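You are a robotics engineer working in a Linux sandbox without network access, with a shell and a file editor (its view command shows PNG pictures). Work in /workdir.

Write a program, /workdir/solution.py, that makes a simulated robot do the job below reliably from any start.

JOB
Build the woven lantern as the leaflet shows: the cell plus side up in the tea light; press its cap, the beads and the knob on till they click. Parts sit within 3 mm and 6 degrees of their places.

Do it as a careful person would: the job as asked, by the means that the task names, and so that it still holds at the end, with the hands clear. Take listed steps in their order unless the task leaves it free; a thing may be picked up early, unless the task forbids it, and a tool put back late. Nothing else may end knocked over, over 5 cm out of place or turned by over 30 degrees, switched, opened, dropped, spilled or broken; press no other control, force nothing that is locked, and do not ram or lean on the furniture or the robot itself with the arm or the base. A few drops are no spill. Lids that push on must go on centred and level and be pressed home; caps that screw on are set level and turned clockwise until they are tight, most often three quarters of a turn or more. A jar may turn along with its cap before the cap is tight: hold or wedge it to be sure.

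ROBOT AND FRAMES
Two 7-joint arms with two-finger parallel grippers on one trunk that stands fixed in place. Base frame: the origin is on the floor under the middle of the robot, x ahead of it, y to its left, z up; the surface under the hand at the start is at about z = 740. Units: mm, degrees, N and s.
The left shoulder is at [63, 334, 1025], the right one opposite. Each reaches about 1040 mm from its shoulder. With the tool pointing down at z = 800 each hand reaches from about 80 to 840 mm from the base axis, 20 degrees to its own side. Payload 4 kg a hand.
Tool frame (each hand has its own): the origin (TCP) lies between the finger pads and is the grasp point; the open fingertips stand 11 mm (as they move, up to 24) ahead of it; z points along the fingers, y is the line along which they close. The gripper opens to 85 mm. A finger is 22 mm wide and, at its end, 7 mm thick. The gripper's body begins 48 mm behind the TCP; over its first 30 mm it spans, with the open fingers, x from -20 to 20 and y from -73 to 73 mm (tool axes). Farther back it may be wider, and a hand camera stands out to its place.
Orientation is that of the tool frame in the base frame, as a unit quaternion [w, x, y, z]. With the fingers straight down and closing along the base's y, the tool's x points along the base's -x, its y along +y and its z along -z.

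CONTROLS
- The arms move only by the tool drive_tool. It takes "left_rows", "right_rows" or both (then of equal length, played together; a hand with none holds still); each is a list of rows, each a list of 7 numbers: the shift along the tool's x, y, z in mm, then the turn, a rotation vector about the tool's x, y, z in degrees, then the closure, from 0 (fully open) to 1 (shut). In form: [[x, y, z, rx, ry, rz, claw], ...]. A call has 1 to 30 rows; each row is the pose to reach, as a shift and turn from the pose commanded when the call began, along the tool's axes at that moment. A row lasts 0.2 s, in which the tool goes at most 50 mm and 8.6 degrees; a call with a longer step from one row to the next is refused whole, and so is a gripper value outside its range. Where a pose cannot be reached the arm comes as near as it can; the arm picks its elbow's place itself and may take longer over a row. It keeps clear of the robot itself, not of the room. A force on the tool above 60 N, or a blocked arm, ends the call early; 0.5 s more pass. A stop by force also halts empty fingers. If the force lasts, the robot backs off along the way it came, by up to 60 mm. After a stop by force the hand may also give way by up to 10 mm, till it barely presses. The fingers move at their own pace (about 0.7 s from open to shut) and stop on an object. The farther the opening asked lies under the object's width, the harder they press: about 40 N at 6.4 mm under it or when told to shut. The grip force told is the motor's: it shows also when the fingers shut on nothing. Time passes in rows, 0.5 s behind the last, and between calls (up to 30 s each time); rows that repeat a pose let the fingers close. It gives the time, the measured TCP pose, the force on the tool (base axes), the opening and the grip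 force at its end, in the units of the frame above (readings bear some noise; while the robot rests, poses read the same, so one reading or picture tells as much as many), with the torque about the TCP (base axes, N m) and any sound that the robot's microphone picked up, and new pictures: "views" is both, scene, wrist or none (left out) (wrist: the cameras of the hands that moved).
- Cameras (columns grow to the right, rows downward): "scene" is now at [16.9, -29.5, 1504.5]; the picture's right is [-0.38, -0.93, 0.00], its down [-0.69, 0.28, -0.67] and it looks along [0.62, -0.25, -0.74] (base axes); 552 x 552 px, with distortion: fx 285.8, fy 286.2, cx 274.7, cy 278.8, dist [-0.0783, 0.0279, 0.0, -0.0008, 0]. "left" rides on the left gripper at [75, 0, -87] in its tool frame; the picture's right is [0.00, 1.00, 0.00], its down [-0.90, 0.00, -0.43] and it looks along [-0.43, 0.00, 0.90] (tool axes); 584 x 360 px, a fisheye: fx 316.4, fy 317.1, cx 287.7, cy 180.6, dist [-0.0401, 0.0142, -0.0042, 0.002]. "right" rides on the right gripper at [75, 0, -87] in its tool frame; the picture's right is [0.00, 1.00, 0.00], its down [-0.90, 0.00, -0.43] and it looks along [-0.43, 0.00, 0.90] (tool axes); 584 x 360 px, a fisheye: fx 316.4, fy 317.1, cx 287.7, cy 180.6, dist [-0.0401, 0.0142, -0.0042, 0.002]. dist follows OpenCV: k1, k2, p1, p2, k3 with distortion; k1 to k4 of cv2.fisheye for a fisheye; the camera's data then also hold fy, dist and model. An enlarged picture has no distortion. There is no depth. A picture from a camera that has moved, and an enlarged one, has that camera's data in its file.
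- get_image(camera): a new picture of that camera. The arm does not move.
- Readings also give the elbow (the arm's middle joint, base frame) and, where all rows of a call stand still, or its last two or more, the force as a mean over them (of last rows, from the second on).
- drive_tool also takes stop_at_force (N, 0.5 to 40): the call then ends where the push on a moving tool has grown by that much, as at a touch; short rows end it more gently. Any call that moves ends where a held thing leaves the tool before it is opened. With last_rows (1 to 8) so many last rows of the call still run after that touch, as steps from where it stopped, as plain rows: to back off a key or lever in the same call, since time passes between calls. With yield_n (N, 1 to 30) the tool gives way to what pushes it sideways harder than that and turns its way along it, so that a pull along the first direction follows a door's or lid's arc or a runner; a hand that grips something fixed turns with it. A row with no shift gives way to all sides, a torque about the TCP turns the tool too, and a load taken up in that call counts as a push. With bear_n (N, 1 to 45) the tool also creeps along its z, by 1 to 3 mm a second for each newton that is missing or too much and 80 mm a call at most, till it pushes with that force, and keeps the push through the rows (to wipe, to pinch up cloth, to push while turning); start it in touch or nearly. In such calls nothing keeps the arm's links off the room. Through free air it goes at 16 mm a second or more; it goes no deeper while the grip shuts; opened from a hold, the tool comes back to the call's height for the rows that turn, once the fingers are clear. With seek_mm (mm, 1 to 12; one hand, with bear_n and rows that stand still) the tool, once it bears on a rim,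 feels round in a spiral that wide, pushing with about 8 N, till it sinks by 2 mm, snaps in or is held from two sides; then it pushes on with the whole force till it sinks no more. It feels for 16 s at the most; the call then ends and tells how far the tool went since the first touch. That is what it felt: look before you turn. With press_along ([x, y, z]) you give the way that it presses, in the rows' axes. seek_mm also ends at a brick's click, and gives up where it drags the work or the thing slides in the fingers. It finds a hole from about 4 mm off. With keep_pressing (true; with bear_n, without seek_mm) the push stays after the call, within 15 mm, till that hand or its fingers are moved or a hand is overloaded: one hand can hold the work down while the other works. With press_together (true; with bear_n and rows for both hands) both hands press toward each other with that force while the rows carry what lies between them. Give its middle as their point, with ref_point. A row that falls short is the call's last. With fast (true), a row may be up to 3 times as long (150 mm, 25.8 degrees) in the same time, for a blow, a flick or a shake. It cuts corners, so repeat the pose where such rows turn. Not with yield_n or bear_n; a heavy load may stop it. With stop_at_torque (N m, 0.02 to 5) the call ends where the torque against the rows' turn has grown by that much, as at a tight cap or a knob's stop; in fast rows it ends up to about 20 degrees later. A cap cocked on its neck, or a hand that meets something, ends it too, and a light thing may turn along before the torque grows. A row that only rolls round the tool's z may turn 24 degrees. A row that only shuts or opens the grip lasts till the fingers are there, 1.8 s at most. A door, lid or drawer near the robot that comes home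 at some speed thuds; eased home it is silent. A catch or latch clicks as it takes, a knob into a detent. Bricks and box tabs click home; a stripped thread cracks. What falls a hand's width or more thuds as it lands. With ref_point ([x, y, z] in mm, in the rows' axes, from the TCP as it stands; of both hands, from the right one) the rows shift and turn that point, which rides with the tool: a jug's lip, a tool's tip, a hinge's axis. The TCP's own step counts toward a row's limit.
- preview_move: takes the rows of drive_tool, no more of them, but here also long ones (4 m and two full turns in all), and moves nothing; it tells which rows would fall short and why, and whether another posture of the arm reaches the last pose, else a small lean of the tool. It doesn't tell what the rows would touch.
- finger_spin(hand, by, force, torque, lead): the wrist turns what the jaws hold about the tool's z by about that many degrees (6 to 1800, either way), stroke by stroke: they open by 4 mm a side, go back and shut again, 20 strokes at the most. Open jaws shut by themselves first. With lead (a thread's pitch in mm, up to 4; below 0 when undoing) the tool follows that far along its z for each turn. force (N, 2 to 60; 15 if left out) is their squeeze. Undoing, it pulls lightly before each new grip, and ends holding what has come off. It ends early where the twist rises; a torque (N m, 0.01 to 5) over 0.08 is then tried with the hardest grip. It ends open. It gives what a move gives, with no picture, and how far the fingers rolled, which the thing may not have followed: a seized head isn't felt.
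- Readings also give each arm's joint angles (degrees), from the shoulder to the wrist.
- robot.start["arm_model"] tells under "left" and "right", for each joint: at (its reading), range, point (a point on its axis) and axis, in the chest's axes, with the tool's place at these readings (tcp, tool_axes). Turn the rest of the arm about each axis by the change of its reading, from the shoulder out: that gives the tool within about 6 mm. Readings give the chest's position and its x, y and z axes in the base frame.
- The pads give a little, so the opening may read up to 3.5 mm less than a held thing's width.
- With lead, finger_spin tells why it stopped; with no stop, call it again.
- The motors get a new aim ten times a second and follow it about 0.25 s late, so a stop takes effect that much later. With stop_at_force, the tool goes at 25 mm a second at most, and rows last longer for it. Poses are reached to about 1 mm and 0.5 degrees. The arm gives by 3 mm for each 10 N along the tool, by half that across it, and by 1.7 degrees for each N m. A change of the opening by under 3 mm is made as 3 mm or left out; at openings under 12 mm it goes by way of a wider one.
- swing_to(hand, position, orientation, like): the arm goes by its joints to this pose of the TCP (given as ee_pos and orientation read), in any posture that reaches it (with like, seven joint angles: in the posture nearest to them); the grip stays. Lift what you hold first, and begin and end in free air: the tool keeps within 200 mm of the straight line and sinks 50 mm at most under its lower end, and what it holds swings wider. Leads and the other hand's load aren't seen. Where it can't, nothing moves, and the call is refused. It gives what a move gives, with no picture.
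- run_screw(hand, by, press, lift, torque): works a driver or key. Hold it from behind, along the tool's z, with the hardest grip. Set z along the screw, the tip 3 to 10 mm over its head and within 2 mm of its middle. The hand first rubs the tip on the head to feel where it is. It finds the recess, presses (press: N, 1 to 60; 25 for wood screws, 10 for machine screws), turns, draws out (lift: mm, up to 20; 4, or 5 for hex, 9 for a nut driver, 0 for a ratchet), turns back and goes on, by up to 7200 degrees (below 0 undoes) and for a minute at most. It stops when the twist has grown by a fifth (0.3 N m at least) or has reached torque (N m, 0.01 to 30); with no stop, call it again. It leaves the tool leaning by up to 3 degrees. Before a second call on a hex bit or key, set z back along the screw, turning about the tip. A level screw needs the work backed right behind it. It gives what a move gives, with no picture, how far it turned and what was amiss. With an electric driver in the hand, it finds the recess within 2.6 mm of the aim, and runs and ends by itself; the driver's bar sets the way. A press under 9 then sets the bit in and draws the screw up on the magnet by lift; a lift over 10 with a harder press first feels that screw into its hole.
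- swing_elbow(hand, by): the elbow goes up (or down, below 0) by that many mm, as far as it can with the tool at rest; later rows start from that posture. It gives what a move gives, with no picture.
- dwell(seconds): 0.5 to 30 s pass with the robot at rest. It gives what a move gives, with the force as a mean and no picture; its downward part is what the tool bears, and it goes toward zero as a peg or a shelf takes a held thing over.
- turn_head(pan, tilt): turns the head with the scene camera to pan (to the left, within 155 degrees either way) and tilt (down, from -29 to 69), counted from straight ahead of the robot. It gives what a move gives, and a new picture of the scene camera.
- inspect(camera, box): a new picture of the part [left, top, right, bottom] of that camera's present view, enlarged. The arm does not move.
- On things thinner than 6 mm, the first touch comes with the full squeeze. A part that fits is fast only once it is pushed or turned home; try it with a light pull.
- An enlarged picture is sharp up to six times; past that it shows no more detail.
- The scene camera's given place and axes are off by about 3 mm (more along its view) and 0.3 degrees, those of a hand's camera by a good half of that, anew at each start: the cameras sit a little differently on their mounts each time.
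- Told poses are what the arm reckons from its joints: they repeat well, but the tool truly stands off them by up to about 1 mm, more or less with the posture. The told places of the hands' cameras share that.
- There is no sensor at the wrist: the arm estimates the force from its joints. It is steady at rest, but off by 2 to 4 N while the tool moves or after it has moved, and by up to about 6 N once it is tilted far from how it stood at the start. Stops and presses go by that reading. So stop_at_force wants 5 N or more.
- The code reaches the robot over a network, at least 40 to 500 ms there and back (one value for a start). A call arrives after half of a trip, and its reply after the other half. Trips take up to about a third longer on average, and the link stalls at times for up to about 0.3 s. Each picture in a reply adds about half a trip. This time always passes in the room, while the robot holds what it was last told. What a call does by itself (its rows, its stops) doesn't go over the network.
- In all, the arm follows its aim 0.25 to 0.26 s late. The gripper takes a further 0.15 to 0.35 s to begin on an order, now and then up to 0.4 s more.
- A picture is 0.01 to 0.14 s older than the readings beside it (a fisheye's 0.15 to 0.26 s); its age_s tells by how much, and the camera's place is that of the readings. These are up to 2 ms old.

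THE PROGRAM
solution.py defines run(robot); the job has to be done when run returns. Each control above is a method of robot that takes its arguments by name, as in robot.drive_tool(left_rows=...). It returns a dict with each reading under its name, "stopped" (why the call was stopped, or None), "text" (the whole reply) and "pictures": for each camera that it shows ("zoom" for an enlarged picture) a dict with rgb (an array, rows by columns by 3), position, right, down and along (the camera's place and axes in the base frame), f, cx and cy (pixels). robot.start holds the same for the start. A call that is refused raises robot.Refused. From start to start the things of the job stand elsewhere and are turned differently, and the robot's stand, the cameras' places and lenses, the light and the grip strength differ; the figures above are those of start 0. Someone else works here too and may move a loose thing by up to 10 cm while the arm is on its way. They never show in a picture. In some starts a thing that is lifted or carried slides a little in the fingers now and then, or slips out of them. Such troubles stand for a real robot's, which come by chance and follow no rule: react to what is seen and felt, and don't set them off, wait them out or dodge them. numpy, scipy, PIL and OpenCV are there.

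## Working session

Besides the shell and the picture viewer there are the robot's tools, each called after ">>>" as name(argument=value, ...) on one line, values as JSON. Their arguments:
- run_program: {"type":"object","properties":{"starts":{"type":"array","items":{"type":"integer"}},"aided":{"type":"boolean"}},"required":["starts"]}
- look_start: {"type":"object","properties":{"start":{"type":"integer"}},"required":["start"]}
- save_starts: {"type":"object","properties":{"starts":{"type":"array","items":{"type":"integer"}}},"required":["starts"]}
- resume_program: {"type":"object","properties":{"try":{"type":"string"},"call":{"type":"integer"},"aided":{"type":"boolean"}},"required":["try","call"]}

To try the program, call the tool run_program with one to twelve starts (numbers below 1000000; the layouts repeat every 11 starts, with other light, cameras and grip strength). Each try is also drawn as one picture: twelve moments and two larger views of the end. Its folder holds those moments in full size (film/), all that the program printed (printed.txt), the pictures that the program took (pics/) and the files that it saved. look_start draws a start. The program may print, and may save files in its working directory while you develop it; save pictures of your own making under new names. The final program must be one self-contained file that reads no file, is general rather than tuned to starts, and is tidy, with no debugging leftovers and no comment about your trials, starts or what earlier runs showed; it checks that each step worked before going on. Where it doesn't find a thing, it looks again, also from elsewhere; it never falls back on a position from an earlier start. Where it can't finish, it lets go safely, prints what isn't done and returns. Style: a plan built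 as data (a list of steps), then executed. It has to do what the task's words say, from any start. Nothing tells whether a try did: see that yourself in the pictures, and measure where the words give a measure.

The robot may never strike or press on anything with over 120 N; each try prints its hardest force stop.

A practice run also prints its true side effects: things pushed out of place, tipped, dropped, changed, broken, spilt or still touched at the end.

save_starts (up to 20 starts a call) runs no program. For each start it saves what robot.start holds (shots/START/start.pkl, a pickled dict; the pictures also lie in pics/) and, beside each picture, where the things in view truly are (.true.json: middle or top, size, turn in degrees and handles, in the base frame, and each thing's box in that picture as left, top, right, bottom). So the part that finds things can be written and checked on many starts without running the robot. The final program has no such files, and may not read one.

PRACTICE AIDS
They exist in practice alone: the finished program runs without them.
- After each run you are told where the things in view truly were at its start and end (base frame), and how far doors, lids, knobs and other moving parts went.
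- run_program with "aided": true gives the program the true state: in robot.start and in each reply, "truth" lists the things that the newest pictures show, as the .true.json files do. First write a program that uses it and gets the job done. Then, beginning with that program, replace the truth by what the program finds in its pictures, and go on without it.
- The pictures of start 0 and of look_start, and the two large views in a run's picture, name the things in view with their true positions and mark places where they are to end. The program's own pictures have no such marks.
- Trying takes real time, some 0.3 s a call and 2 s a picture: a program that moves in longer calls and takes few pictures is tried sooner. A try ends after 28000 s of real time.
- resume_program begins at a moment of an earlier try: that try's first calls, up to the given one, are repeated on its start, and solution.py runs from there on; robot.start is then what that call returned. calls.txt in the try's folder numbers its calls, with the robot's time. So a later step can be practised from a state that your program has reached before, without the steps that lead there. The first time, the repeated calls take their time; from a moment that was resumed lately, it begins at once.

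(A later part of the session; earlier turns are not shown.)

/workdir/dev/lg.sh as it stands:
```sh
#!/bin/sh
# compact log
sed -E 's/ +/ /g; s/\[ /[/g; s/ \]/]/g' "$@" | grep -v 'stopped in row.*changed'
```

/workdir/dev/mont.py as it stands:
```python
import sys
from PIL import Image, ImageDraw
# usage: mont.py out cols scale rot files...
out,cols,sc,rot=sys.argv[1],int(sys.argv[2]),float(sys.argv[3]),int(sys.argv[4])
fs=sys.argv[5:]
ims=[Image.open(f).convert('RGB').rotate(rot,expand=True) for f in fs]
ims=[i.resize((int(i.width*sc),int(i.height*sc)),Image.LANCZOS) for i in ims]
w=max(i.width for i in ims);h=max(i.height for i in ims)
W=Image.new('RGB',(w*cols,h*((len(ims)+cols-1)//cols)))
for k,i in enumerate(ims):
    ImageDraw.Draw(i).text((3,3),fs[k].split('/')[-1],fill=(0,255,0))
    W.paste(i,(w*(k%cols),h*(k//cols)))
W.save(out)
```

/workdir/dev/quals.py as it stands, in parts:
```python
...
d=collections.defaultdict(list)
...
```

>>> run_program(starts=[51,57,58,59,60,61,62])

```text
start 51: the program ran to its end; ended at 986 s after 524 calls; force stops 0; side effects: none; picture: runs/038_start51/film.png
truly, at the start (base frame, mm): tea light body middle [455.0, -594.0, 747.0], turned -113.0 degrees; coin cell middle [520.0, -227.0, 756.0], turned -90.0 degrees; paper shade middle [752.0, -268.0, 775.0], turned 74.0 degrees; grooved post middle [718.0, -141.0, 812.0], turned -90.0 degrees; grooved post middle [772.0, -141.0, 812.0], turned -90.0 degrees; grooved post middle [718.0, -195.0, 812.0], turned -90.0 degrees; grooved post middle [772.0, -195.0, 812.0], turned -90.0 degrees; red woven panel middle [616.0, -627.0, 795.0], turned -90.0 degrees; blue woven panel middle [662.0, -628.0, 795.0], turned -90.0 degrees; red woven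 panel middle [754.0, -627.0, 795.0], turned -90.0 degrees; blue woven panel middle [708.0, -627.0, 795.0], turned -90.0 degrees; top frame middle [761.0, -438.0, 744.0], turned -3.0 degrees; red card arch middle [525.0, -627.0, 774.0], turned -90.0 degrees; blue card arch middle [571.0, -627.0, 778.0], turned -90.0 degrees; flame cap middle [429.0, -255.0, 755.0], turned -45.0 degrees; gold bead middle [656.0, -259.0, 749.0], turned 3.0 degrees
truly, at the end (base frame, mm): tea light body middle [626.0, -418.0, 773.0], turned -112.0 degrees; coin cell middle [627.0, -417.0, 778.0], turned -90.0 degrees; paper shade middle [625.0, -417.0, 801.0], turned -31.0 degrees; grooved post middle [580.0, -463.0, 820.0], turned -90.0 degrees; grooved post middle [580.0, -371.0, 820.0], turned 180.0 degrees; grooved post middle [672.0, -463.0, 820.0], turned 0.0 degrees; grooved post middle [672.0, -371.0, 820.0], turned -90.0 degrees; red woven panel middle [672.0, -418.0, 816.0], turned -90.0 degrees; blue woven panel middle [626.0, -463.0, 816.0], turned 0.0 degrees; red woven panel middle [580.0, -417.0, 816.0], turned -90.0 degrees; blue woven panel middle [626.0, -371.0, 816.0], turned 0.0 degrees; top frame middle [625.0, -417.0, 872.0], turned 0.0 degrees; red card arch middle [625.0, -417.0, 898.0], turned 0.0 degrees; blue card arch middle [625.0, -417.0, 903.0], turned -90.0 degrees; flame cap middle [626.0, -418.0, 790.0], turned -44.0 degrees; gold bead middle [580.0, -463.0, 885.0], turned 48.0 degrees
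The lantern is built.

start 57: the program ran to its end; ended at 791 s after 516 calls; force stops 0; side effects: none; picture: runs/038_start57/film.png
truly, at the start (base frame, mm): tea light body middle [484.0, -157.0, 747.0], turned 40.0 degrees; coin cell middle [520.0, -227.0, 756.0], turned -90.0 degrees; paper shade middle [426.0, -375.0, 775.0], turned 24.0 degrees; grooved post middle [718.0, -141.0, 812.0], turned -90.0 degrees; grooved post middle [772.0, -141.0, 812.0], turned -90.0 degrees; grooved post middle [718.0, -195.0, 812.0], turned -90.0 degrees; grooved post middle [772.0, -195.0, 812.0], turned -90.0 degrees; red woven panel middle [616.0, -627.0, 795.0], turned -90.0 degrees; blue woven panel middle [662.0, -628.0, 795.0], turned -90.0 degrees; red woven panel middle [754.0, -627.0, 795.0], turned -90.0 degrees; blue woven panel middle [708.0, -627.0, 795.0], turned -90.0 degrees; top frame middle [777.0, -398.0, 744.0], turned -87.0 degrees; red card arch middle [525.0, -627.0, 774.0], turned -90.0 degrees; blue card arch middle [571.0, -627.0, 778.0], turned -90.0 degrees; flame cap middle [642.0, -211.0, 755.0], turned 73.0 degrees; gold bead middle [466.0, -277.0, 749.0], turned -25.0 degrees
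truly, at the end (base frame, mm): tea light body middle [626.0, -416.0, 773.0], turned 41.0 degrees; coin cell middle [626.0, -416.0, 778.0], turned -91.0 degrees; paper shade middle [626.0, -417.0, 801.0], turned 40.0 degrees; grooved post middle [580.0, -463.0, 820.0], turned -90.0 degrees; grooved post middle [580.0, -371.0, 820.0], turned 180.0 degrees; grooved post middle [672.0, -463.0, 820.0], turned -90.0 degrees; grooved post middle [672.0, -371.0, 820.0], turned -90.0 degrees; red woven panel middle [672.0, -417.0, 816.0], turned -90.0 degrees; blue woven panel middle [626.0, -463.0, 816.0], turned 0.0 degrees; red woven panel middle [580.0, -417.0, 816.0], turned -91.0 degrees; blue woven panel middle [626.0, -371.0, 816.0], turned 0.0 degrees; top frame middle [626.0, -417.0, 872.0], turned -90.0 degrees; red card arch middle [626.0, -417.0, 898.0], turned 0.0 degrees; blue card arch middle [626.0, -416.0, 903.0], turned -90.0 degrees; flame cap middle [626.0, -416.0, 790.0], turned 88.0 degrees; gold bead middle [672.0, -463.0, 885.0], turned -25.0 degrees
The lantern is built.

start 58: the program ran to its end; ended at 387 s after 211 calls; force stops 0; side effects: ln post0 is still touched; picture: runs/038_start58/film.png
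truly, at the start (base frame, mm): tea light body middle [572.0, -309.0, 747.0], turned -95.0 degrees; coin cell middle [520.0, -227.0, 756.0], turned -90.0 degrees; paper shade middle [640.0, -211.0, 775.0], turned -71.0 degrees; grooved post middle [718.0, -140.0, 812.0], turned -90.0 degrees; grooved post middle [772.0, -140.0, 812.0], turned -90.0 degrees; grooved post middle [718.0, -194.0, 812.0], turned -90.0 degrees; grooved post middle [772.0, -194.0, 812.0], turned -90.0 degrees; red woven panel middle [617.0, -627.0, 795.0], turned -90.0 degrees; blue woven panel middle [663.0, -627.0, 795.0], turned -90.0 degrees; red woven panel middle [755.0, -627.0, 795.0], turned -90.0 degrees; blue woven panel middle [709.0, -627.0, 795.0], turned -90.0 degrees; top frame middle [755.0, -481.0, 744.0], turned 161.0 degrees; red card arch middle [525.0, -627.0, 774.0], turned -90.0 degrees; blue card arch middle [571.0, -627.0, 778.0], turned -90.0 degrees; flame cap middle [489.0, -165.0, 755.0], turned 83.0 degrees; gold bead middle [493.0, -373.0, 749.0], turned -122.0 degrees
truly, at the end (base frame, mm): tea light body middle [625.0, -416.0, 773.0], turned -43.0 degrees; coin cell middle [626.0, -416.0, 778.0], turned -89.0 degrees; paper shade middle [626.0, -417.0, 801.0], turned -26.0 degrees; grooved post middle [580.0, -461.0, 972.0], turned 91.0 degrees; grooved post middle [772.0, -140.0, 812.0], turned -90.0 degrees; grooved post middle [672.0, -463.0, 820.0], turned -90.0 degrees; grooved post middle [772.0, -194.0, 812.0], turned -90.0 degrees; red woven panel middle [617.0, -627.0, 795.0], turned -90.0 degrees; blue woven panel middle [663.0, -627.0, 795.0], turned -90.0 degrees; red woven panel middle [755.0, -627.0, 795.0], turned -90.0 degrees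; blue woven panel middle [709.0, -627.0, 795.0], turned -90.0 degrees; top frame middle [755.0, -481.0, 744.0], turned 161.0 degrees; red card arch middle [525.0, -627.0, 774.0], turned -90.0 degrees; blue card arch middle [571.0, -627.0, 778.0], turned -90.0 degrees; flame cap middle [625.0, -416.0, 791.0], turned 82.0 degrees; gold bead middle [493.0, -373.0, 749.0], turned -122.0 degrees
near right post: the post has slipped out of the fingers
near right post: the arm stopped on its way (stopped in row 4 (right hand): the arm was blocked; the commanded pose is now the measured one)
near right post: the arm stopped on its way (stopped in row 2 (right hand): the arm was blocked; the commanded pose is now the measured one)
near right post: the arm stopped on its way (stopped in row 5 (right hand): the arm was blocked; the commanded pose is now the measured one)
near right post: the arm stopped on its way (stopped in row 2 (right hand): the arm was blocked; the commanded pose is now the measured one)
near right post: the arm stopped on its way (stopped in row 2 (right hand): the arm was blocked; the commanded pose is now the measured one)
near right post: the arm stopped on its way (stopped in row 3 (right hand): the arm was blocked; the commanded pose is now the measured one)
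near right post: the arm stopped on its way (stopped in row 3 (right hand): the arm was blocked; the commanded pose is now the measured one)
near right post: the arm stopped on its way (stopped in row 2 (right hand): the arm was blocked; the commanded pose is now the measured one)
Stopped: the near right post could not be fitted
The hands could not be taken clear: the arm stopped on its way (stopped in row 3 (right hand): the arm was blocked; the commanded pose is now the measured one)
Not done: near right post, far left post, near left post, far panel, right panel, left panel, near panel, frame, bead on the far right post, bead on the near right post, bead on the far left post, bead on the near left post, red arch, blue arch, knob

start 59: the program ran to its end; ended at 868 s after 565 calls; force stops 0; side effects: none; picture: runs/038_start59/film.png
truly, at the start (base frame, mm): tea light body middle [578.0, -257.0, 747.0], turned 85.0 degrees; coin cell middle [520.0, -227.0, 756.0], turned -90.0 degrees; paper shade middle [723.0, -254.0, 775.0], turned 70.0 degrees; grooved post middle [718.0, -140.0, 812.0], turned -90.0 degrees; grooved post middle [772.0, -140.0, 812.0], turned -90.0 degrees; grooved post middle [718.0, -194.0, 812.0], turned -90.0 degrees; grooved post middle [772.0, -194.0, 812.0], turned -90.0 degrees; red woven panel middle [617.0, -627.0, 795.0], turned -90.0 degrees; blue woven panel middle [663.0, -627.0, 795.0], turned -90.0 degrees; red woven panel middle [755.0, -627.0, 795.0], turned -90.0 degrees; blue woven panel middle [709.0, -627.0, 795.0], turned -90.0 degrees; top frame middle [771.0, -367.0, 744.0], turned -86.0 degrees; red card arch middle [525.0, -627.0, 774.0], turned -90.0 degrees; blue card arch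 middle [571.0, -627.0, 778.0], turned -90.0 degrees; flame cap middle [421.0, -413.0, 755.0], turned -121.0 degrees; gold bead middle [738.0, -96.0, 749.0], turned 79.0 degrees
truly, at the end (base frame, mm): tea light body middle [626.0, -417.0, 773.0], turned 75.0 degrees; coin cell middle [626.0, -417.0, 778.0], turned -91.0 degrees; paper shade middle [626.0, -418.0, 801.0], turned -5.0 degrees; grooved post middle [580.0, -463.0, 820.0], turned -91.0 degrees; grooved post middle [580.0, -372.0, 820.0], turned -180.0 degrees; grooved post middle [672.0, -464.0, 820.0], turned 0.0 degrees; grooved post middle [672.0, -371.0, 820.0], turned -90.0 degrees; red woven panel middle [672.0, -418.0, 816.0], turned -90.0 degrees; blue woven panel middle [626.0, -463.0, 816.0], turned 0.0 degrees; red woven panel middle [580.0, -417.0, 816.0], turned -90.0 degrees; blue woven panel middle [626.0, -371.0, 816.0], turned 0.0 degrees; top frame middle [626.0, -417.0, 872.0], turned -90.0 degrees; red card arch middle [626.0, -417.0, 898.0], turned 0.0 degrees; blue card arch middle [626.0, -418.0, 903.0], turned -90.0 degrees; flame cap middle [626.0, -417.0, 790.0], turned -121.0 degrees; gold bead middle [672.0, -464.0, 885.0], turned -13.0 degrees
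The lantern is built.

start 60: the program ran to its end; ended at 1132 s after 548 calls; force stops 0; side effects: none; picture: runs/038_start60/film.png
truly, at the start (base frame, mm): tea light body middle [702.0, -305.0, 747.0], turned 15.0 degrees; coin cell middle [520.0, -227.0, 756.0], turned -90.0 degrees; paper shade middle [343.0, -356.0, 775.0], turned 143.0 degrees; grooved post middle [718.0, -140.0, 812.0], turned -90.0 degrees; grooved post middle [772.0, -140.0, 812.0], turned -90.0 degrees; grooved post middle [718.0, -194.0, 812.0], turned -90.0 degrees; grooved post middle [772.0, -194.0, 812.0], turned -90.0 degrees; red woven panel middle [617.0, -627.0, 795.0], turned -90.0 degrees; blue woven panel middle [663.0, -627.0, 795.0], turned -90.0 degrees; red woven panel middle [755.0, -627.0, 795.0], turned -90.0 degrees; blue woven panel middle [709.0, -627.0, 795.0], turned -90.0 degrees; top frame middle [775.0, -404.0, 744.0], turned -87.0 degrees; red card arch middle [525.0, -627.0, 774.0], turned -90.0 degrees; blue card arch middle [571.0, -627.0, 778.0], turned -90.0 degrees; flame cap middle [493.0, -292.0, 755.0], turned 167.0 degrees; gold bead middle [487.0, -509.0, 749.0], turned -125.0 degrees
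truly, at the end (base frame, mm): coin cell middle [627.0, -417.0, 778.0], turned -79.0 degrees; paper shade middle [626.0, -417.0, 801.0], turned 157.0 degrees; grooved post middle [580.0, -463.0, 820.0], turned -90.0 degrees; grooved post middle [580.0, -371.0, 820.0], turned -180.0 degrees; grooved post middle [672.0, -463.0, 820.0], turned -90.0 degrees; grooved post middle [672.0, -371.0, 820.0], turned 90.0 degrees; red woven panel middle [672.0, -417.0, 816.0], turned -90.0 degrees; blue woven panel middle [627.0, -463.0, 816.0], turned 0.0 degrees; red woven panel middle [579.0, -417.0, 816.0], turned -90.0 degrees; blue woven panel middle [466.0, -388.0, 757.0], turned -98.0 degrees; top frame middle [626.0, -417.0, 872.0], turned -90.0 degrees; red card arch middle [525.0, -627.0, 774.0], turned -90.0 degrees; blue card arch middle [571.0, -627.0, 778.0], turned -90.0 degrees; flame cap middle [626.0, -417.0, 791.0], turned 169.0 degrees; gold bead middle [672.0, -371.0, 885.0], turned -124.0 degrees; gold bead middle [579.0, -463.0, 885.0], turned 37.0 degrees
Stopped: no bead was found that can be picked up
Not done: bead on the near left post, red arch, blue arch, knob

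start 61: the program ran to its end; ended at 859 s after 534 calls; force stops 0; side effects: none; picture: runs/038_start61/film.png
truly, at the start (base frame, mm): tea light body middle [445.0, -270.0, 747.0], turned 99.0 degrees; coin cell middle [520.0, -227.0, 756.0], turned -90.0 degrees; paper shade middle [641.0, -211.0, 775.0], turned -64.0 degrees; grooved post middle [718.0, -140.0, 812.0], turned -90.0 degrees; grooved post middle [772.0, -140.0, 812.0], turned -90.0 degrees; grooved post middle [718.0, -194.0, 812.0], turned -90.0 degrees; grooved post middle [772.0, -194.0, 812.0], turned -90.0 degrees; red woven panel middle [617.0, -627.0, 795.0], turned -90.0 degrees; blue woven panel middle [663.0, -627.0, 795.0], turned -90.0 degrees; red woven panel middle [755.0, -627.0, 795.0], turned -90.0 degrees; blue woven panel middle [709.0, -627.0, 795.0], turned -90.0 degrees; top frame middle [774.0, -411.0, 744.0], turned -84.0 degrees; red card arch middle [525.0, -627.0, 774.0], turned -90.0 degrees; blue card arch middle [571.0, -627.0, 778.0], turned -90.0 degrees; flame cap middle [669.0, -294.0, 755.0], turned -122.0 degrees; gold bead middle [487.0, -476.0, 749.0], turned -14.0 degrees
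truly, at the end (base frame, mm): tea light body middle [626.0, -417.0, 773.0], turned 102.0 degrees; coin cell middle [626.0, -417.0, 778.0], turned -90.0 degrees; paper shade middle [626.0, -417.0, 801.0], turned -19.0 degrees; grooved post middle [580.0, -463.0, 820.0], turned -90.0 degrees; grooved post middle [580.0, -371.0, 820.0], turned -179.0 degrees; grooved post middle [672.0, -463.0, 820.0], turned -90.0 degrees; grooved post middle [672.0, -371.0, 820.0], turned -90.0 degrees; red woven panel middle [672.0, -417.0, 816.0], turned -91.0 degrees; blue woven panel middle [626.0, -463.0, 816.0], turned 0.0 degrees; red woven panel middle [580.0, -417.0, 816.0], turned -90.0 degrees; blue woven panel middle [626.0, -371.0, 816.0], turned 0.0 degrees; top frame middle [626.0, -417.0, 872.0], turned -90.0 degrees; red card arch middle [626.0, -416.0, 898.0], turned 0.0 degrees; blue card arch middle [626.0, -416.0, 903.0], turned -90.0 degrees; flame cap middle [626.0, -417.0, 790.0], turned -93.0 degrees; gold bead middle [672.0, -371.0, 885.0], turned 23.0 degrees
The lantern is built.

start 62: the program ran to its end; ended at 94 s after 66 calls; force stops 0; side effects: none; picture: runs/038_start62/film.png
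truly, at the start (base frame, mm): tea light body middle [455.0, -594.0, 747.0], turned -113.0 degrees; coin cell middle [520.0, -227.0, 756.0], turned -90.0 degrees; paper shade middle [752.0, -268.0, 775.0], turned 74.0 degrees; grooved post middle [718.0, -141.0, 812.0], turned -90.0 degrees; grooved post middle [772.0, -141.0, 812.0], turned -90.0 degrees; grooved post middle [718.0, -195.0, 812.0], turned -90.0 degrees; grooved post middle [772.0, -195.0, 812.0], turned -90.0 degrees; red woven panel middle [616.0, -627.0, 795.0], turned -90.0 degrees; blue woven panel middle [662.0, -628.0, 795.0], turned -90.0 degrees; red woven panel middle [754.0, -627.0, 795.0], turned -90.0 degrees; blue woven panel middle [708.0, -627.0, 795.0], turned -90.0 degrees; top frame middle [761.0, -438.0, 744.0], turned -3.0 degrees; red card arch middle [525.0, -627.0, 774.0], turned -90.0 degrees; blue card arch middle [571.0, -627.0, 778.0], turned -90.0 degrees; flame cap middle [429.0, -255.0, 755.0], turned -45.0 degrees; gold bead middle [656.0, -259.0, 749.0], turned 3.0 degrees
truly, at the end (base frame, mm): tea light body middle [455.0, -594.0, 747.0], turned -113.0 degrees; coin cell middle [520.0, -227.0, 756.0], turned -90.0 degrees; paper shade middle [752.0, -268.0, 775.0], turned 74.0 degrees; grooved post middle [718.0, -141.0, 812.0], turned -90.0 degrees; grooved post middle [772.0, -141.0, 812.0], turned -90.0 degrees; grooved post middle [718.0, -195.0, 812.0], turned -90.0 degrees; grooved post middle [772.0, -195.0, 812.0], turned -90.0 degrees; red woven panel middle [616.0, -627.0, 795.0], turned -90.0 degrees; blue woven panel middle [662.0, -628.0, 795.0], turned -90.0 degrees; red woven panel middle [754.0, -627.0, 795.0], turned -90.0 degrees; blue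 woven panel middle [708.0, -627.0, 795.0], turned -90.0 degrees; top frame middle [761.0, -438.0, 744.0], turned -3.0 degrees; red card arch middle [525.0, -627.0, 774.0], turned -90.0 degrees; blue card arch middle [571.0, -627.0, 778.0], turned -90.0 degrees; flame cap middle [429.0, -255.0, 755.0], turned -45.0 degrees; gold bead middle [656.0, -259.0, 749.0], turned 3.0 degrees
looking around: the base is not to be seen
looking around: the base is not to be seen
looking around: the base is not to be seen
Stopped: the base and the racks were not found
Not done: tea light, cell, cap, shade, far right post, near right post, far left post, near left post, far panel, right panel, left panel, near panel, frame, bead on the far right post, bead on the near right post, bead on the far left post, bead on the near left post, red arch, blue arch, knob
```

```bash
cd /workdir; dev/lg.sh runs/038_start58/log.txt | sed -n '/STEP near right post/,$p' | cut -c1-220 | head -24; awk '$1>=158 && $1<=176' runs/038_start58/moves.txt | cut -c1-220; echo; dev/lg.sh runs/038_start60/log.txt | sed -n '/STEP left panel/,/STEP bead on the far right/p' | cut -c1-200
```

```text
 148 251 STEP near right post
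 148 251 hold [720.9 -138.4 757.65 0. 0. 0.] yaw 180 tilt 15 roll 0 cost 0.2 w 14 [1. 0. 86.]
 153 257 look [717.64 -139.05 757.87 0.16 -0.07 0.58] 0.77
 156 264 gripped 14.0 41.8 [1. 0.6 -0.1] [-0.11 0.6 -0.]
 158 268 > heard: thud
 158 268 > stopped in row 10 (right hand): the held thing left the tool; the commanded pose is now the measured one
 158 268 left the tool at [655.96 -281.32 920.48 0.16 -0.13 0.26] 0.0 33.1
 159 270 TROUBLE the post has slipped out of the fingers
 180 296 guesses 1 [(0.83, 676.0, -290.0, 748.0), (0.62, 678.0, -331.0, 761.0), (0.56, 700.0, -365.0, 830.0), (0.55, 718.0, -139.0, 807.0), (0.51, 659.0, -383.0, 846.0), (0.47, 706.0, -407.0, 841.0), (0.47, 721.0, -196.0
 188 322 > right hand out of reach, approached as far as the arm can: row 1
 188 322 elbow [10.2 46. 25.5 60.8 -18.4 76.5 -92.5]
 190 323 examined [676.4 -300. 756.6] lean 78 q 0.75
 190 323 credible 393 393 1.2 0.0 True
 190 323 hold [675.72 -251.99 746.71 -1.17 113.49 -139.32] yaw 271 tilt 15 roll -0 cost 41.3 w 14 [0. 2. 87.]
 196 355 gripped 14.0 42.0 [1.3 -0.6 -1.3] [0.42 -0.03 -0.45]
 199 370 > the right forearm leant on something, up to 14 N
 200 372 > the right forearm leant on something, up to 33 N
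 200 372 > stops so far: 1
 200 372 > stopped in row 4 (right hand): the arm was blocked; the commanded pose is now the measured one
 200 372 TROUBLE the arm stopped on its way (stopped in row 4 (right hand): the arm was blocked; the commanded pose is now the measured one)
 201 373 > the right forearm leant on something, up to 22 N
 201 373 > stops so far: 2
 201 373 > stopped in row 2 (right hand): the arm was blocked; the commanded pose is now the measured one
 201 373 TROUBLE the arm stopped on its way (stopped in row 2 (right hand): the arm was blocked; the commanded pose is now the measured one)
158 r 17 [-100.54, 321.66, -175.76, -0.2, -0.02, 0.43, 1.0] {} [652.4, -281.6, 1020.5] [2.2, 1.0, -0.2] 0.0 [7.7, 29.6, 4.3, 73.5, -1.3, 61.9, -3.5]
159 r 3 [0.0, 0.0, 0.0, -0.0, -0.0, 0.0, 1.0] {} [652.4, -281.4, 1020.3] [1.9, 0.2, 0.0] 0.0 [7.7, 29.7, 4.3, 73.4, -1.2, 62.1, -3.6]
160 l 11 [158.02, 133.57, -138.92, -20.53, 38.61, -53.6, 0.0] {} [362.8, 214.8, 1084.5] [-1.0, 2.5, -1.6] 85.2 [120.7, -15.5, 84.2, 99.1, 15.4, 82.8, 141.3]
161 r 2 [-0.0, 0.0, 0.0, 0.0, -0.0, -0.0, 1.0] {} [652.4, -281.4, 1020.2] [1.0, 1.2, -0.2] 0.0 [7.7, 29.7, 4.3, 73.4, -1.2, 62.1, -3.6]
162 r 10 [-245.32, -152.62, -75.8, -0.04, -15.01, 0.34, 0.0] {} [395.2, -129.6, 1030.1] [0.9, -0.8, -1.2] 84.8 [29.1, 12.4, -1.9, 95.5, 0.4, 71.9, -31.1]
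163 r 2 [-0.12, 0.32, 0.04, -0.09, -0.09, -0.05, 0.0] {} [395.1, -131.0, 1030.0] [1.5, -0.9, -0.2] 84.8 [28.9, 12.3, -1.9, 95.6, 0.3, 71.9, -31.0]
165 r 6 [169.92, -0.38, 0.27, -0.08, 16.91, -0.06, 0.0] {} [565.5, -130.3, 1029.4] [1.5, -0.6, 0.3] 84.8 [26.6, 22.4, 1.5, 83.9, 7.8, 58.9, -28.4]
167 r 6 [181.62, 0.15, 54.99, 0.08, 3.08, 0.06, 0.0] {} [755.0, -130.0, 1029.2] [2.2, 0.5, -0.5] 84.8 [19.3, 47.4, 2.0, 40.5, 4.9, 73.5, -18.9]
169 r 8 [0.24, 260.16, -0.07, 0.05, 0.17, -0.04, 0.0] {} [755.1, -390.8, 1029.8] [0.0, 0.3, -0.5] 84.8 [-6.9, 41.7, -2.1, 51.7, -0.8, 66.9, 5.8]
171 r 6 [-178.62, -0.21, -64.99, -0.09, -2.97, -0.01, 0.0] {} [565.0, -390.0, 1029.8] [0.7, 0.0, -0.4] 84.8 [-10.8, 16.7, -3.3, 92.3, -1.6, 53.9, 8.6]
173 r 6 [-162.5, 0.18, -50.07, 0.05, -17.1, 0.0, 0.0] {} [393.9, -390.6, 1030.0] [0.6, 0.2, -1.1] 84.8 [-12.4, 5.9, -2.1, 103.4, 0.3, 70.8, 10.3]
175 r 8 [0.4, 249.92, -0.0, 0.0, 0.05, 0.0, 0.0] {} [394.9, -640.8, 1029.4] [1.8, 0.8, -0.5] 84.8 [-36.3, 21.3, 9.7, 83.3, -3.6, 75.9, 46.4]

 257 497 STEP left panel
 257 497 hold [709.9 -627.2 744.48 0. 0. 90.] yaw 90 tilt 5 roll 0 cost 3.2 w 2 [0. 0. 91.]
 262 506 look [708.57 -626.94 744.58 -0.67 -0.71 90.15] 0.86
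 265 513 gripped 2.4 22.4 [0.8 -0.5 2.2] [0.03 0.04 -0.34]
 270 521 lantern [0.05 -0.13 -0.05] 0.73 [0.37 -0.52 -0.42 0.01 0.04 0.04] 0.77
 270 521 held change [-0.83 -0.12 12.4 0.46 0.41 0.14] 0.53 w 2.4
 272 528 down [-1.51 0.21 100.16 -0.15 -0. -0.07] [-0.2 0.9 0.7]
 275 530 lantern [0.07 0.09 -0.05] 0.6 [-0.27 0.3 0.29 0.03 0.03 -0.06] 0.8
 275 530 held change [-0.17 0.28 3.58 -0.07 2.05 0.06] 0.51 w 2.4
 280 541 splay 6.4 [(array([0.2 , 1.09, -0.14]), 0.67), (array([0.05, -1.79, -0.04]), 0.46)]
 283 547 lantern [-0.23 -0.03 -0.06] 0.65 [0.3 -0.16 -0.05 0.01 0.04 0.07] 0.82
 283 547 held change [-0.42 0.04 -0.36 0.18 -1.3 0.04] 0.5 w 2.4
 286 556 > stopped in row 10 (right hand): the force on the tool change
 288 556 splay -1.0 [(array([0.12, 0.22, -0.16]), 0.49), (array([-0.08, 0.81, -0.01]), 0.25)]
 291 569 down [-0.59 1.69 6.9 0.3 0.29 -0.06] [0.8 0.9 2.1]
 295 572 seated [-0.08 -0.27 0.07 0.17 -0.09 0.02] 0.52
 295 572 STEP near panel
 295 572 hold [755.9 -627.2 744.48 0. 0. 90.] yaw 90 tilt 25 roll 0 cost 15.2 w 2 [10. 0. 91.]
 300 581 look [754.21 -626.75 744.85 -0.36 -0.58 90.16] 0.92
 303 588 gripped 2.4 21.9 [0. 1.3 1.] [-0.24 -0.72 -0.39]
 306 595 > right hand out of reach, approached as far as the arm can: row 1
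 306 595 elbow [18.4 32. 20.7 75.7 14.6 74.7 -94.1]
 309 596 lantern [0.75 -0.46 -0.04] 0.72 [-0.35 0.69 0.37 -0. -0.02 -0.13] 0.85
 309 596 held change [0.11 0.6 -0.48 -0.08 -0.41 -0.17] 0.91 w 2.4
 315 609 unsettled [[-0.0, -0.42, 0.26], [-0.01, 0.05, -0.12]]
 319 616 splay -0.5 [(array([0.33, 0.15, 0.02]), 0.66), (array([-0.17, -0.27, -0.07]), 0.66)]
 320 622 > stopped in row 16 (right hand): the force on the tool change
 320 622 down [0.96 0.11 0.26 0.18 -0.49 -0.24] [0.1 1.6 2.6]
 324 626 seated [-0.05 0.05 0.04 -0.17 -0.2 -0.37] 0.88
 324 626 STEP frame
 324 626 hold [774.9 -403.2 739.48 0. 0. 3.] yaw 183 tilt 0 roll 0 cost 0.2 w 27 [0. 44. 10.]
 327 635 look [774.86 -403.75 739.44 0. 0. 2.9] 0.99
 330 642 gripped 26.9 27.4 [-0.9 1. 2.3] [0.4 -0.09 -0.52]
 335 647 lantern [0.15 0.42 -0.24] 0.71 [-0.08 -0.48 -0.18 0.05 0. 0.09] 0.83
 335 647 held change [-0.08 -0.26 -0.05 0.17 -0.1 0.04] 0.94 w 26.9
 338 657 > stopped in row 10 (right hand): the force on the tool change
 338 657 down [0.09 -0.1 0.25 -0.17 0.1 -0.03] [0.9 0.8 1.9]
 342 660 seated [0.27 0.01 -0.04 0.12 -0.01 0.09] 0.86
 342 660 STEP bead on the far right post
```

```bash
cd /workdir && ls runs/038_start62/pics | grep png | head -12 | tr '\n' ' '; python3 dev/mont.py /tmp/m.png 3 0.7 0 $(ls runs/038_start62/pics/*_right.png | sed -n '5,10p') $(ls runs/038_start51/pics/*_right.png | sed -n '6,8p')
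```

```text
000_left.png 000_right.png 000_scene.png 007_right.png 009_right.png 012_right.png 014_right.png 016_right.png 019_right.png 021_right.png 023_right.png 026_right.png 
```

View /tmp/m.png

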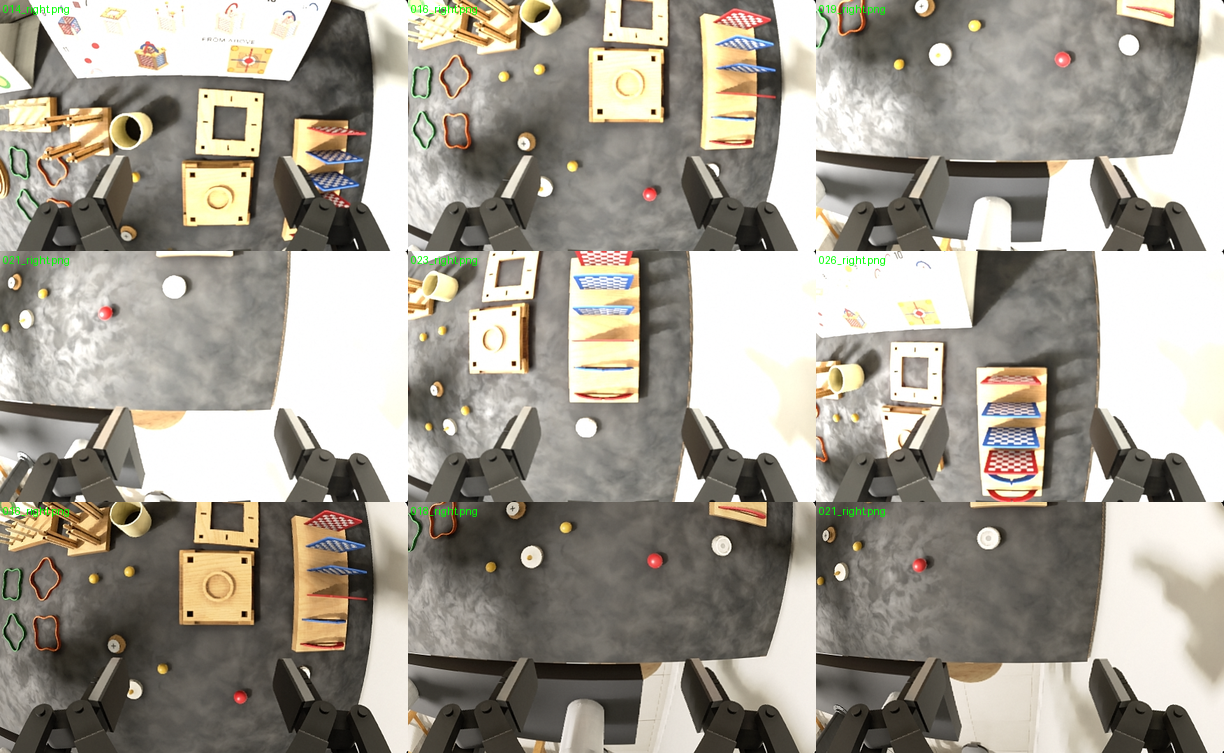

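```bash
cd /workdir && ls runs/038_start60/o*left_panel* runs/038_start60/o*splay*; python3 dev/mont.py /tmp/m.png 1 0.95 0 $(ls runs/038_start60/o*held_left_panel* | sed -n '1p;3p') runs/038_start60/o*seated_left_panel*; awk '$1>=191 && $1<=202' runs/038_start58/moves.txt | cut -c1-220; grep " l " runs/038_start58/moves.txt | tail -3 | cut -c1-220
```

```text
runs/038_start60/o036_splay.jpg
runs/038_start60/o041_splay.jpg
runs/038_start60/o045_held_left_panel.jpg
runs/038_start60/o047_held_left_panel.jpg
runs/038_start60/o048_splay.jpg
runs/038_start60/o050_held_left_panel.jpg
runs/038_start60/o051_splay.jpg
runs/038_start60/o052_seated_left_panel.jpg
runs/038_start60/o056_splay.jpg
191 r 30 [-4.86, -12.54, -4.42, 18.3, -7.04, -170.13, 0.68] {} [674.8, -341.4, 934.8] [0.7, -0.4, -1.3] 27.6 [-15.0, 50.0, -18.4, 53.2, 0.8, 79.4, 68.9]
192 r 5 [0.65, 1.81, 1.49, 0.43, 1.84, -24.46, 0.68] {} [677.3, -341.1, 933.7] [0.8, -1.6, -0.9] 27.6 [-18.0, 51.6, -24.5, 52.5, 3.8, 79.6, 92.0]
193 r 6 [-28.09, 0.58, 103.59, 0.06, -0.11, 0.01, 0.68] {} [676.6, -341.2, 826.5] [1.8, -1.0, -0.6] 27.6 [-18.7, 57.4, -23.7, 61.1, 5.1, 65.7, 93.6]
194 r 5 [-5.29, 0.36, 19.26, 0.1, -0.14, -0.05, 0.68] {'stop_at_force': 9} [677.6, -341.3, 805.9] [1.2, -1.9, -0.8] 27.6 [-18.3, 59.1, -23.2, 61.4, 5.6, 63.9, 93.5]
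195 r 9 [-7.7, -0.13, 28.72, -0.03, 0.05, -0.04, 0.68] {'stop_at_force': 8} [676.9, -341.2, 777.0] [0.9, -0.5, -1.4] 27.6 [-18.3, 61.3, -22.9, 62.5, 6.0, 60.7, 93.9]
196 r 3 [-0.0, 0.0, 0.0, -0.0, -0.0, -0.0, 1.0] {} [677.0, -341.1, 777.1] [1.3, -0.6, -1.3] 14.0 [-18.3, 61.3, -22.9, 62.5, 6.0, 60.7, 93.9]
197 r 30 [35.85, -0.98, -134.59, 0.0, -0.0, -0.0, 1.0] {'stop_at_force': 14} [677.2, -341.1, 916.0] [0.5, -0.8, -0.5] 14.0 [-17.9, 52.4, -24.3, 53.9, 4.4, 77.5, 91.9]
198 r 7 [7.49, -0.23, -28.13, 0.0, -0.0, -0.0, 1.0] {'stop_at_force': 14} [676.9, -341.3, 945.9] [0.9, -0.3, 0.1] 14.0 [-17.6, 51.2, -24.5, 50.7, 4.1, 81.8, 91.4]
199 r 30 [-107.61, -100.06, -97.94, -73.97, -1.12, -163.79, 1.0] {} [578.9, -471.2, 1013.3] [2.8, -2.2, -3.3] 14.0 [-40.4, 60.2, -4.5, 45.2, -47.0, 113.9, -56.9]
200 r 5 [76.75, -0.02, 34.88, 0.08, -0.03, 0.09, 1.0] {} [579.3, -471.8, 963.6] [0.7, -2.7, -2.8] 14.0 [-40.4, 63.0, -3.9, 48.6, -45.6, 109.8, -52.1]
201 r 7 [-44.66, 0.44, -21.92, -0.09, 0.04, -0.08, 1.0] {} [578.3, -471.3, 969.9] [2.8, -1.5, -1.9] 14.0 [-40.4, 62.5, -3.9, 48.6, -45.8, 110.3, -52.9]
202 r 7 [-38.83, -0.29, -19.51, -0.06, 0.11, -0.49, 1.0] {} [579.1, -470.7, 1014.6] [2.0, -2.5, -2.9] 14.0 [-40.5, 60.2, -4.8, 45.4, -47.1, 113.8, -57.0]
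78 l 11 [158.7, 133.75, -138.58, -20.48, 38.46, -53.6, 0.0] {} [361.5, 214.6, 1085.7] [-0.9, 1.9, -0.5] 85.2 [117.9, -11.1, 86.5, 99.1, 11.1, 81.8, 146.7]
88 l 10 [-6.33, -249.4, -2.21, 20.54, -38.53, 53.71, 0.0] {} [368.7, -34.3, 1087.0] [-0.9, 1.1, -0.6] 85.2 [132.5, -17.7, 71.7, 117.7, 35.3, 28.6, 155.8]
160 l 11 [158.02, 133.57, -138.92, -20.53, 38.61, -53.6, 0.0] {} [362.8, 214.8, 1084.5] [-1.0, 2.5, -1.6] 85.2 [120.7, -15.5, 84.2, 99.1, 15.4, 82.8, 141.3]
```

View /tmp/m.png

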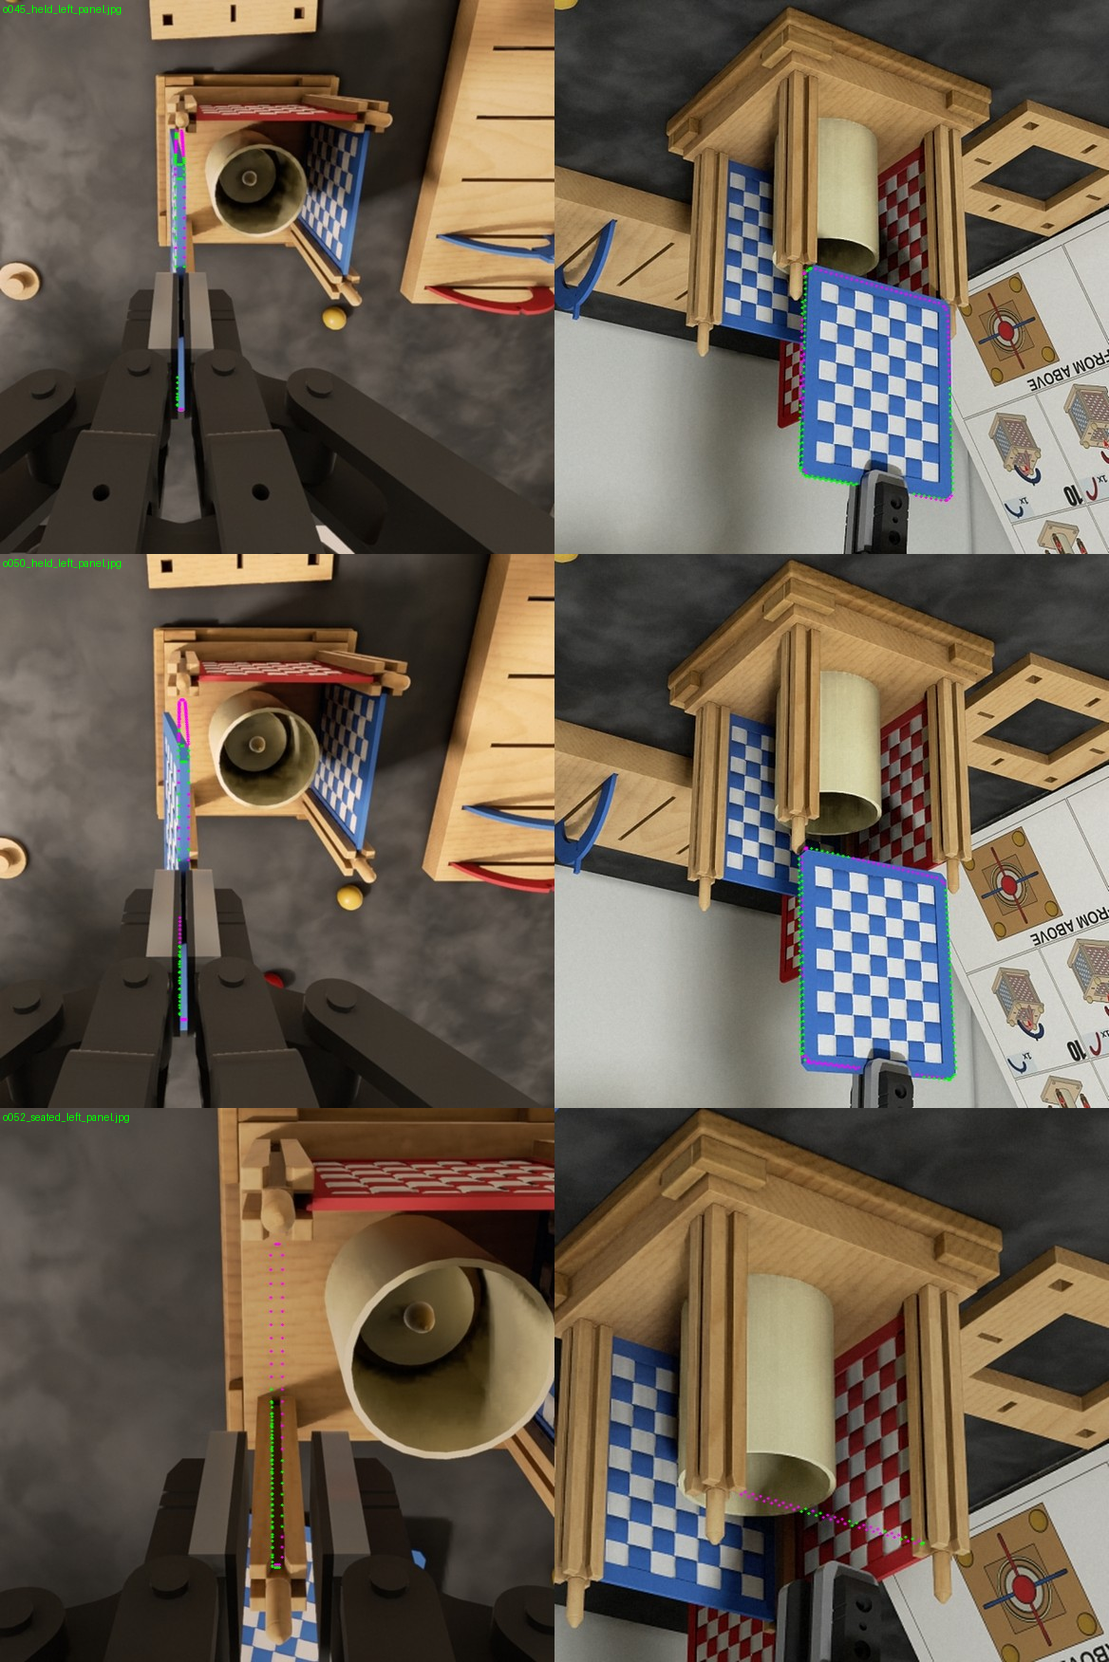

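View /workdir/runs/038_start58/film.png

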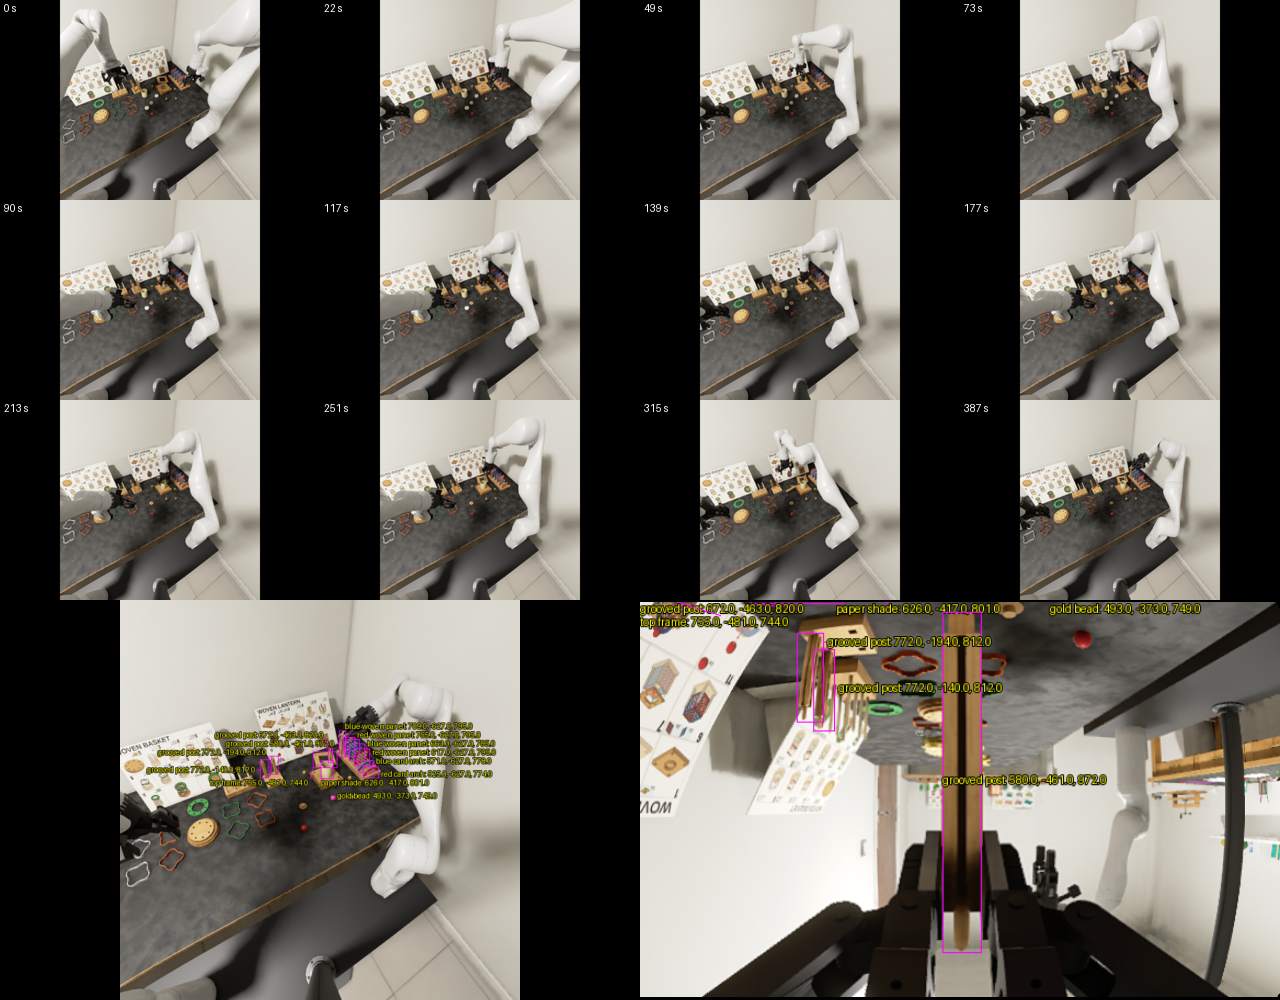

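```bash
cd /workdir && cat dev/quals.py; python3 - <<'E'
import glob,re,collections,numpy as np
Q=collections.defaultdict(list);H=collections.defaultdict(list)
for f in sorted(glob.glob('runs/0[23][0-9]_*/log.txt')):
    if int(f[5:8])<24: continue
    step=''
    for l in open(f):
        m=re.search(r'STEP (.*)',l)
        if m: step=m.group(1); kind=step if 'panel' in step or 'arch' in step else step.split()[0] if 'bead' in step else step.split()[-1]
        m=re.search(r'held change \[(.*)\] ([\d.]+)',l)
        if m:
            v=np.array(m.group(1).split(),float); H[kind].append(float(m.group(2)))
            if np.abs(v[:3]).max()>4 or abs(v[4])>4: print(f[5:16],step,v,m.group(2)) if '036' not in f and '028' not in f and '029' not in f and '030' not in f and '031' not in f else 0
        m=re.search(r'seated \[(.*)\] ([\d.]+)',l)
        if m: Q[kind].append(float(m.group(2)))
for k in Q: print(k,len(Q[k]),'seated',np.sort(Q[k])[:6],np.median(Q[k]),'held',np.sort(H[k])[:5],np.median(H[k]))
E
```

```text
import glob,sys,re,collections
import numpy as np
d=collections.defaultdict(list)
for f in sorted(sum((glob.glob(f'/workdir/runs/{int(r):03d}_*/log.txt') for r in sys.argv[1:]),[])):
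    for l in open(f):
        if ' STEP ' in l:
            name=l.split(' STEP ')[1].strip(); key='bead' if 'bead' in name else name.split()[-1]
        m=re.search(r' (look|held change|seated|lantern) \[[^\]]*\] ([\d.]+)',l)
        if m: d[m[1],key].append(float(m[2]))
for k in sorted(d): print(k,sorted(d[k])[:5],np.median(d[k]).round(2))
032_start14 far panel [ 0.88  0.91  6.4  -0.02 -0.52 -0.02] 0.87
032_start16 red arch [-3.53 -0.17 -1.93  0.2   5.73  0.14] 0.68
033_start30 tea light [ 1.65  0.38  8.61  0.08  0.02 -0.01] 0.82
034_start30 red arch [-0.06 -0.26 -0.13  0.15 -4.02  0.03] 0.84
038_start60 left panel [-0.83 -0.12 12.4   0.46  0.41  0.14] 0.53
near panel 30 seated [0.69 0.71 0.71 0.77 0.78 0.84] 0.88 held [0.78 0.78 0.81 0.81 0.83] 0.9
far panel 28 seated [0.8  0.89 0.91 0.92 0.92 0.92] 0.97 held [0.56 0.59 0.59 0.6  0.6 ] 0.67
right panel 32 seated [0.39 0.58 0.61 0.65 0.66 0.66] 0.74 held [0.75 0.8  0.8  0.8  0.81] 0.87
left panel 23 seated [0.52 0.67 0.73 0.73 0.74 0.76] 0.79 held [0.5  0.51 0.53 0.78 0.8 ] 0.88
frame 22 seated [0.7  0.81 0.81 0.81 0.81 0.83] 0.86 held [0.82 0.84 0.85 0.87 0.87] 0.91
light 34 seated [0.73 0.81 0.81 0.84 0.84 0.85] 0.88 held [0.66 0.68 0.69 0.71 0.71] 0.77
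cell 34 seated [0.66 0.67 0.68 0.68 0.73 0.73] 0.815 held [0.52 0.56 0.59 0.6  0.62] 0.76
cap 29 seated [0.58 0.6  0.68 0.71 0.75 0.78] 0.85 held [0.49 0.6  0.66 0.67 0.69] 0.795
shade 28 seated [0.75 0.75 0.76 0.76 0.77 0.77] 0.8 held [0.77 0.81 0.81 0.81 0.82] 0.85
post 135 seated [0.53 0.54 0.55 0.56 0.59 0.6 ] 0.71 held [0.56 0.58 0.59 0.59 0.59] 0.71
bead 74 seated [0.64 0.65 0.67 0.69 0.69 0.69] 0.93 held [0.49 0.5  0.51 0.52 0.52] 0.67
red arch 19 seated [0.74 0.77 0.82 0.82 0.85 0.86] 0.9 held [0.66 0.67 0.68 0.68 0.68] 0.87
blue arch 14 seated [0.83 0.84 0.9  0.9  0.91 0.91] 0.92 held [0.72 0.81 0.86 0.88 0.89] 0.92
knob 14 seated [0.66 0.74 0.74 0.74 0.76 0.76] 0.785 held [0.61 0.61 0.62 0.64 0.71] 0.79
```

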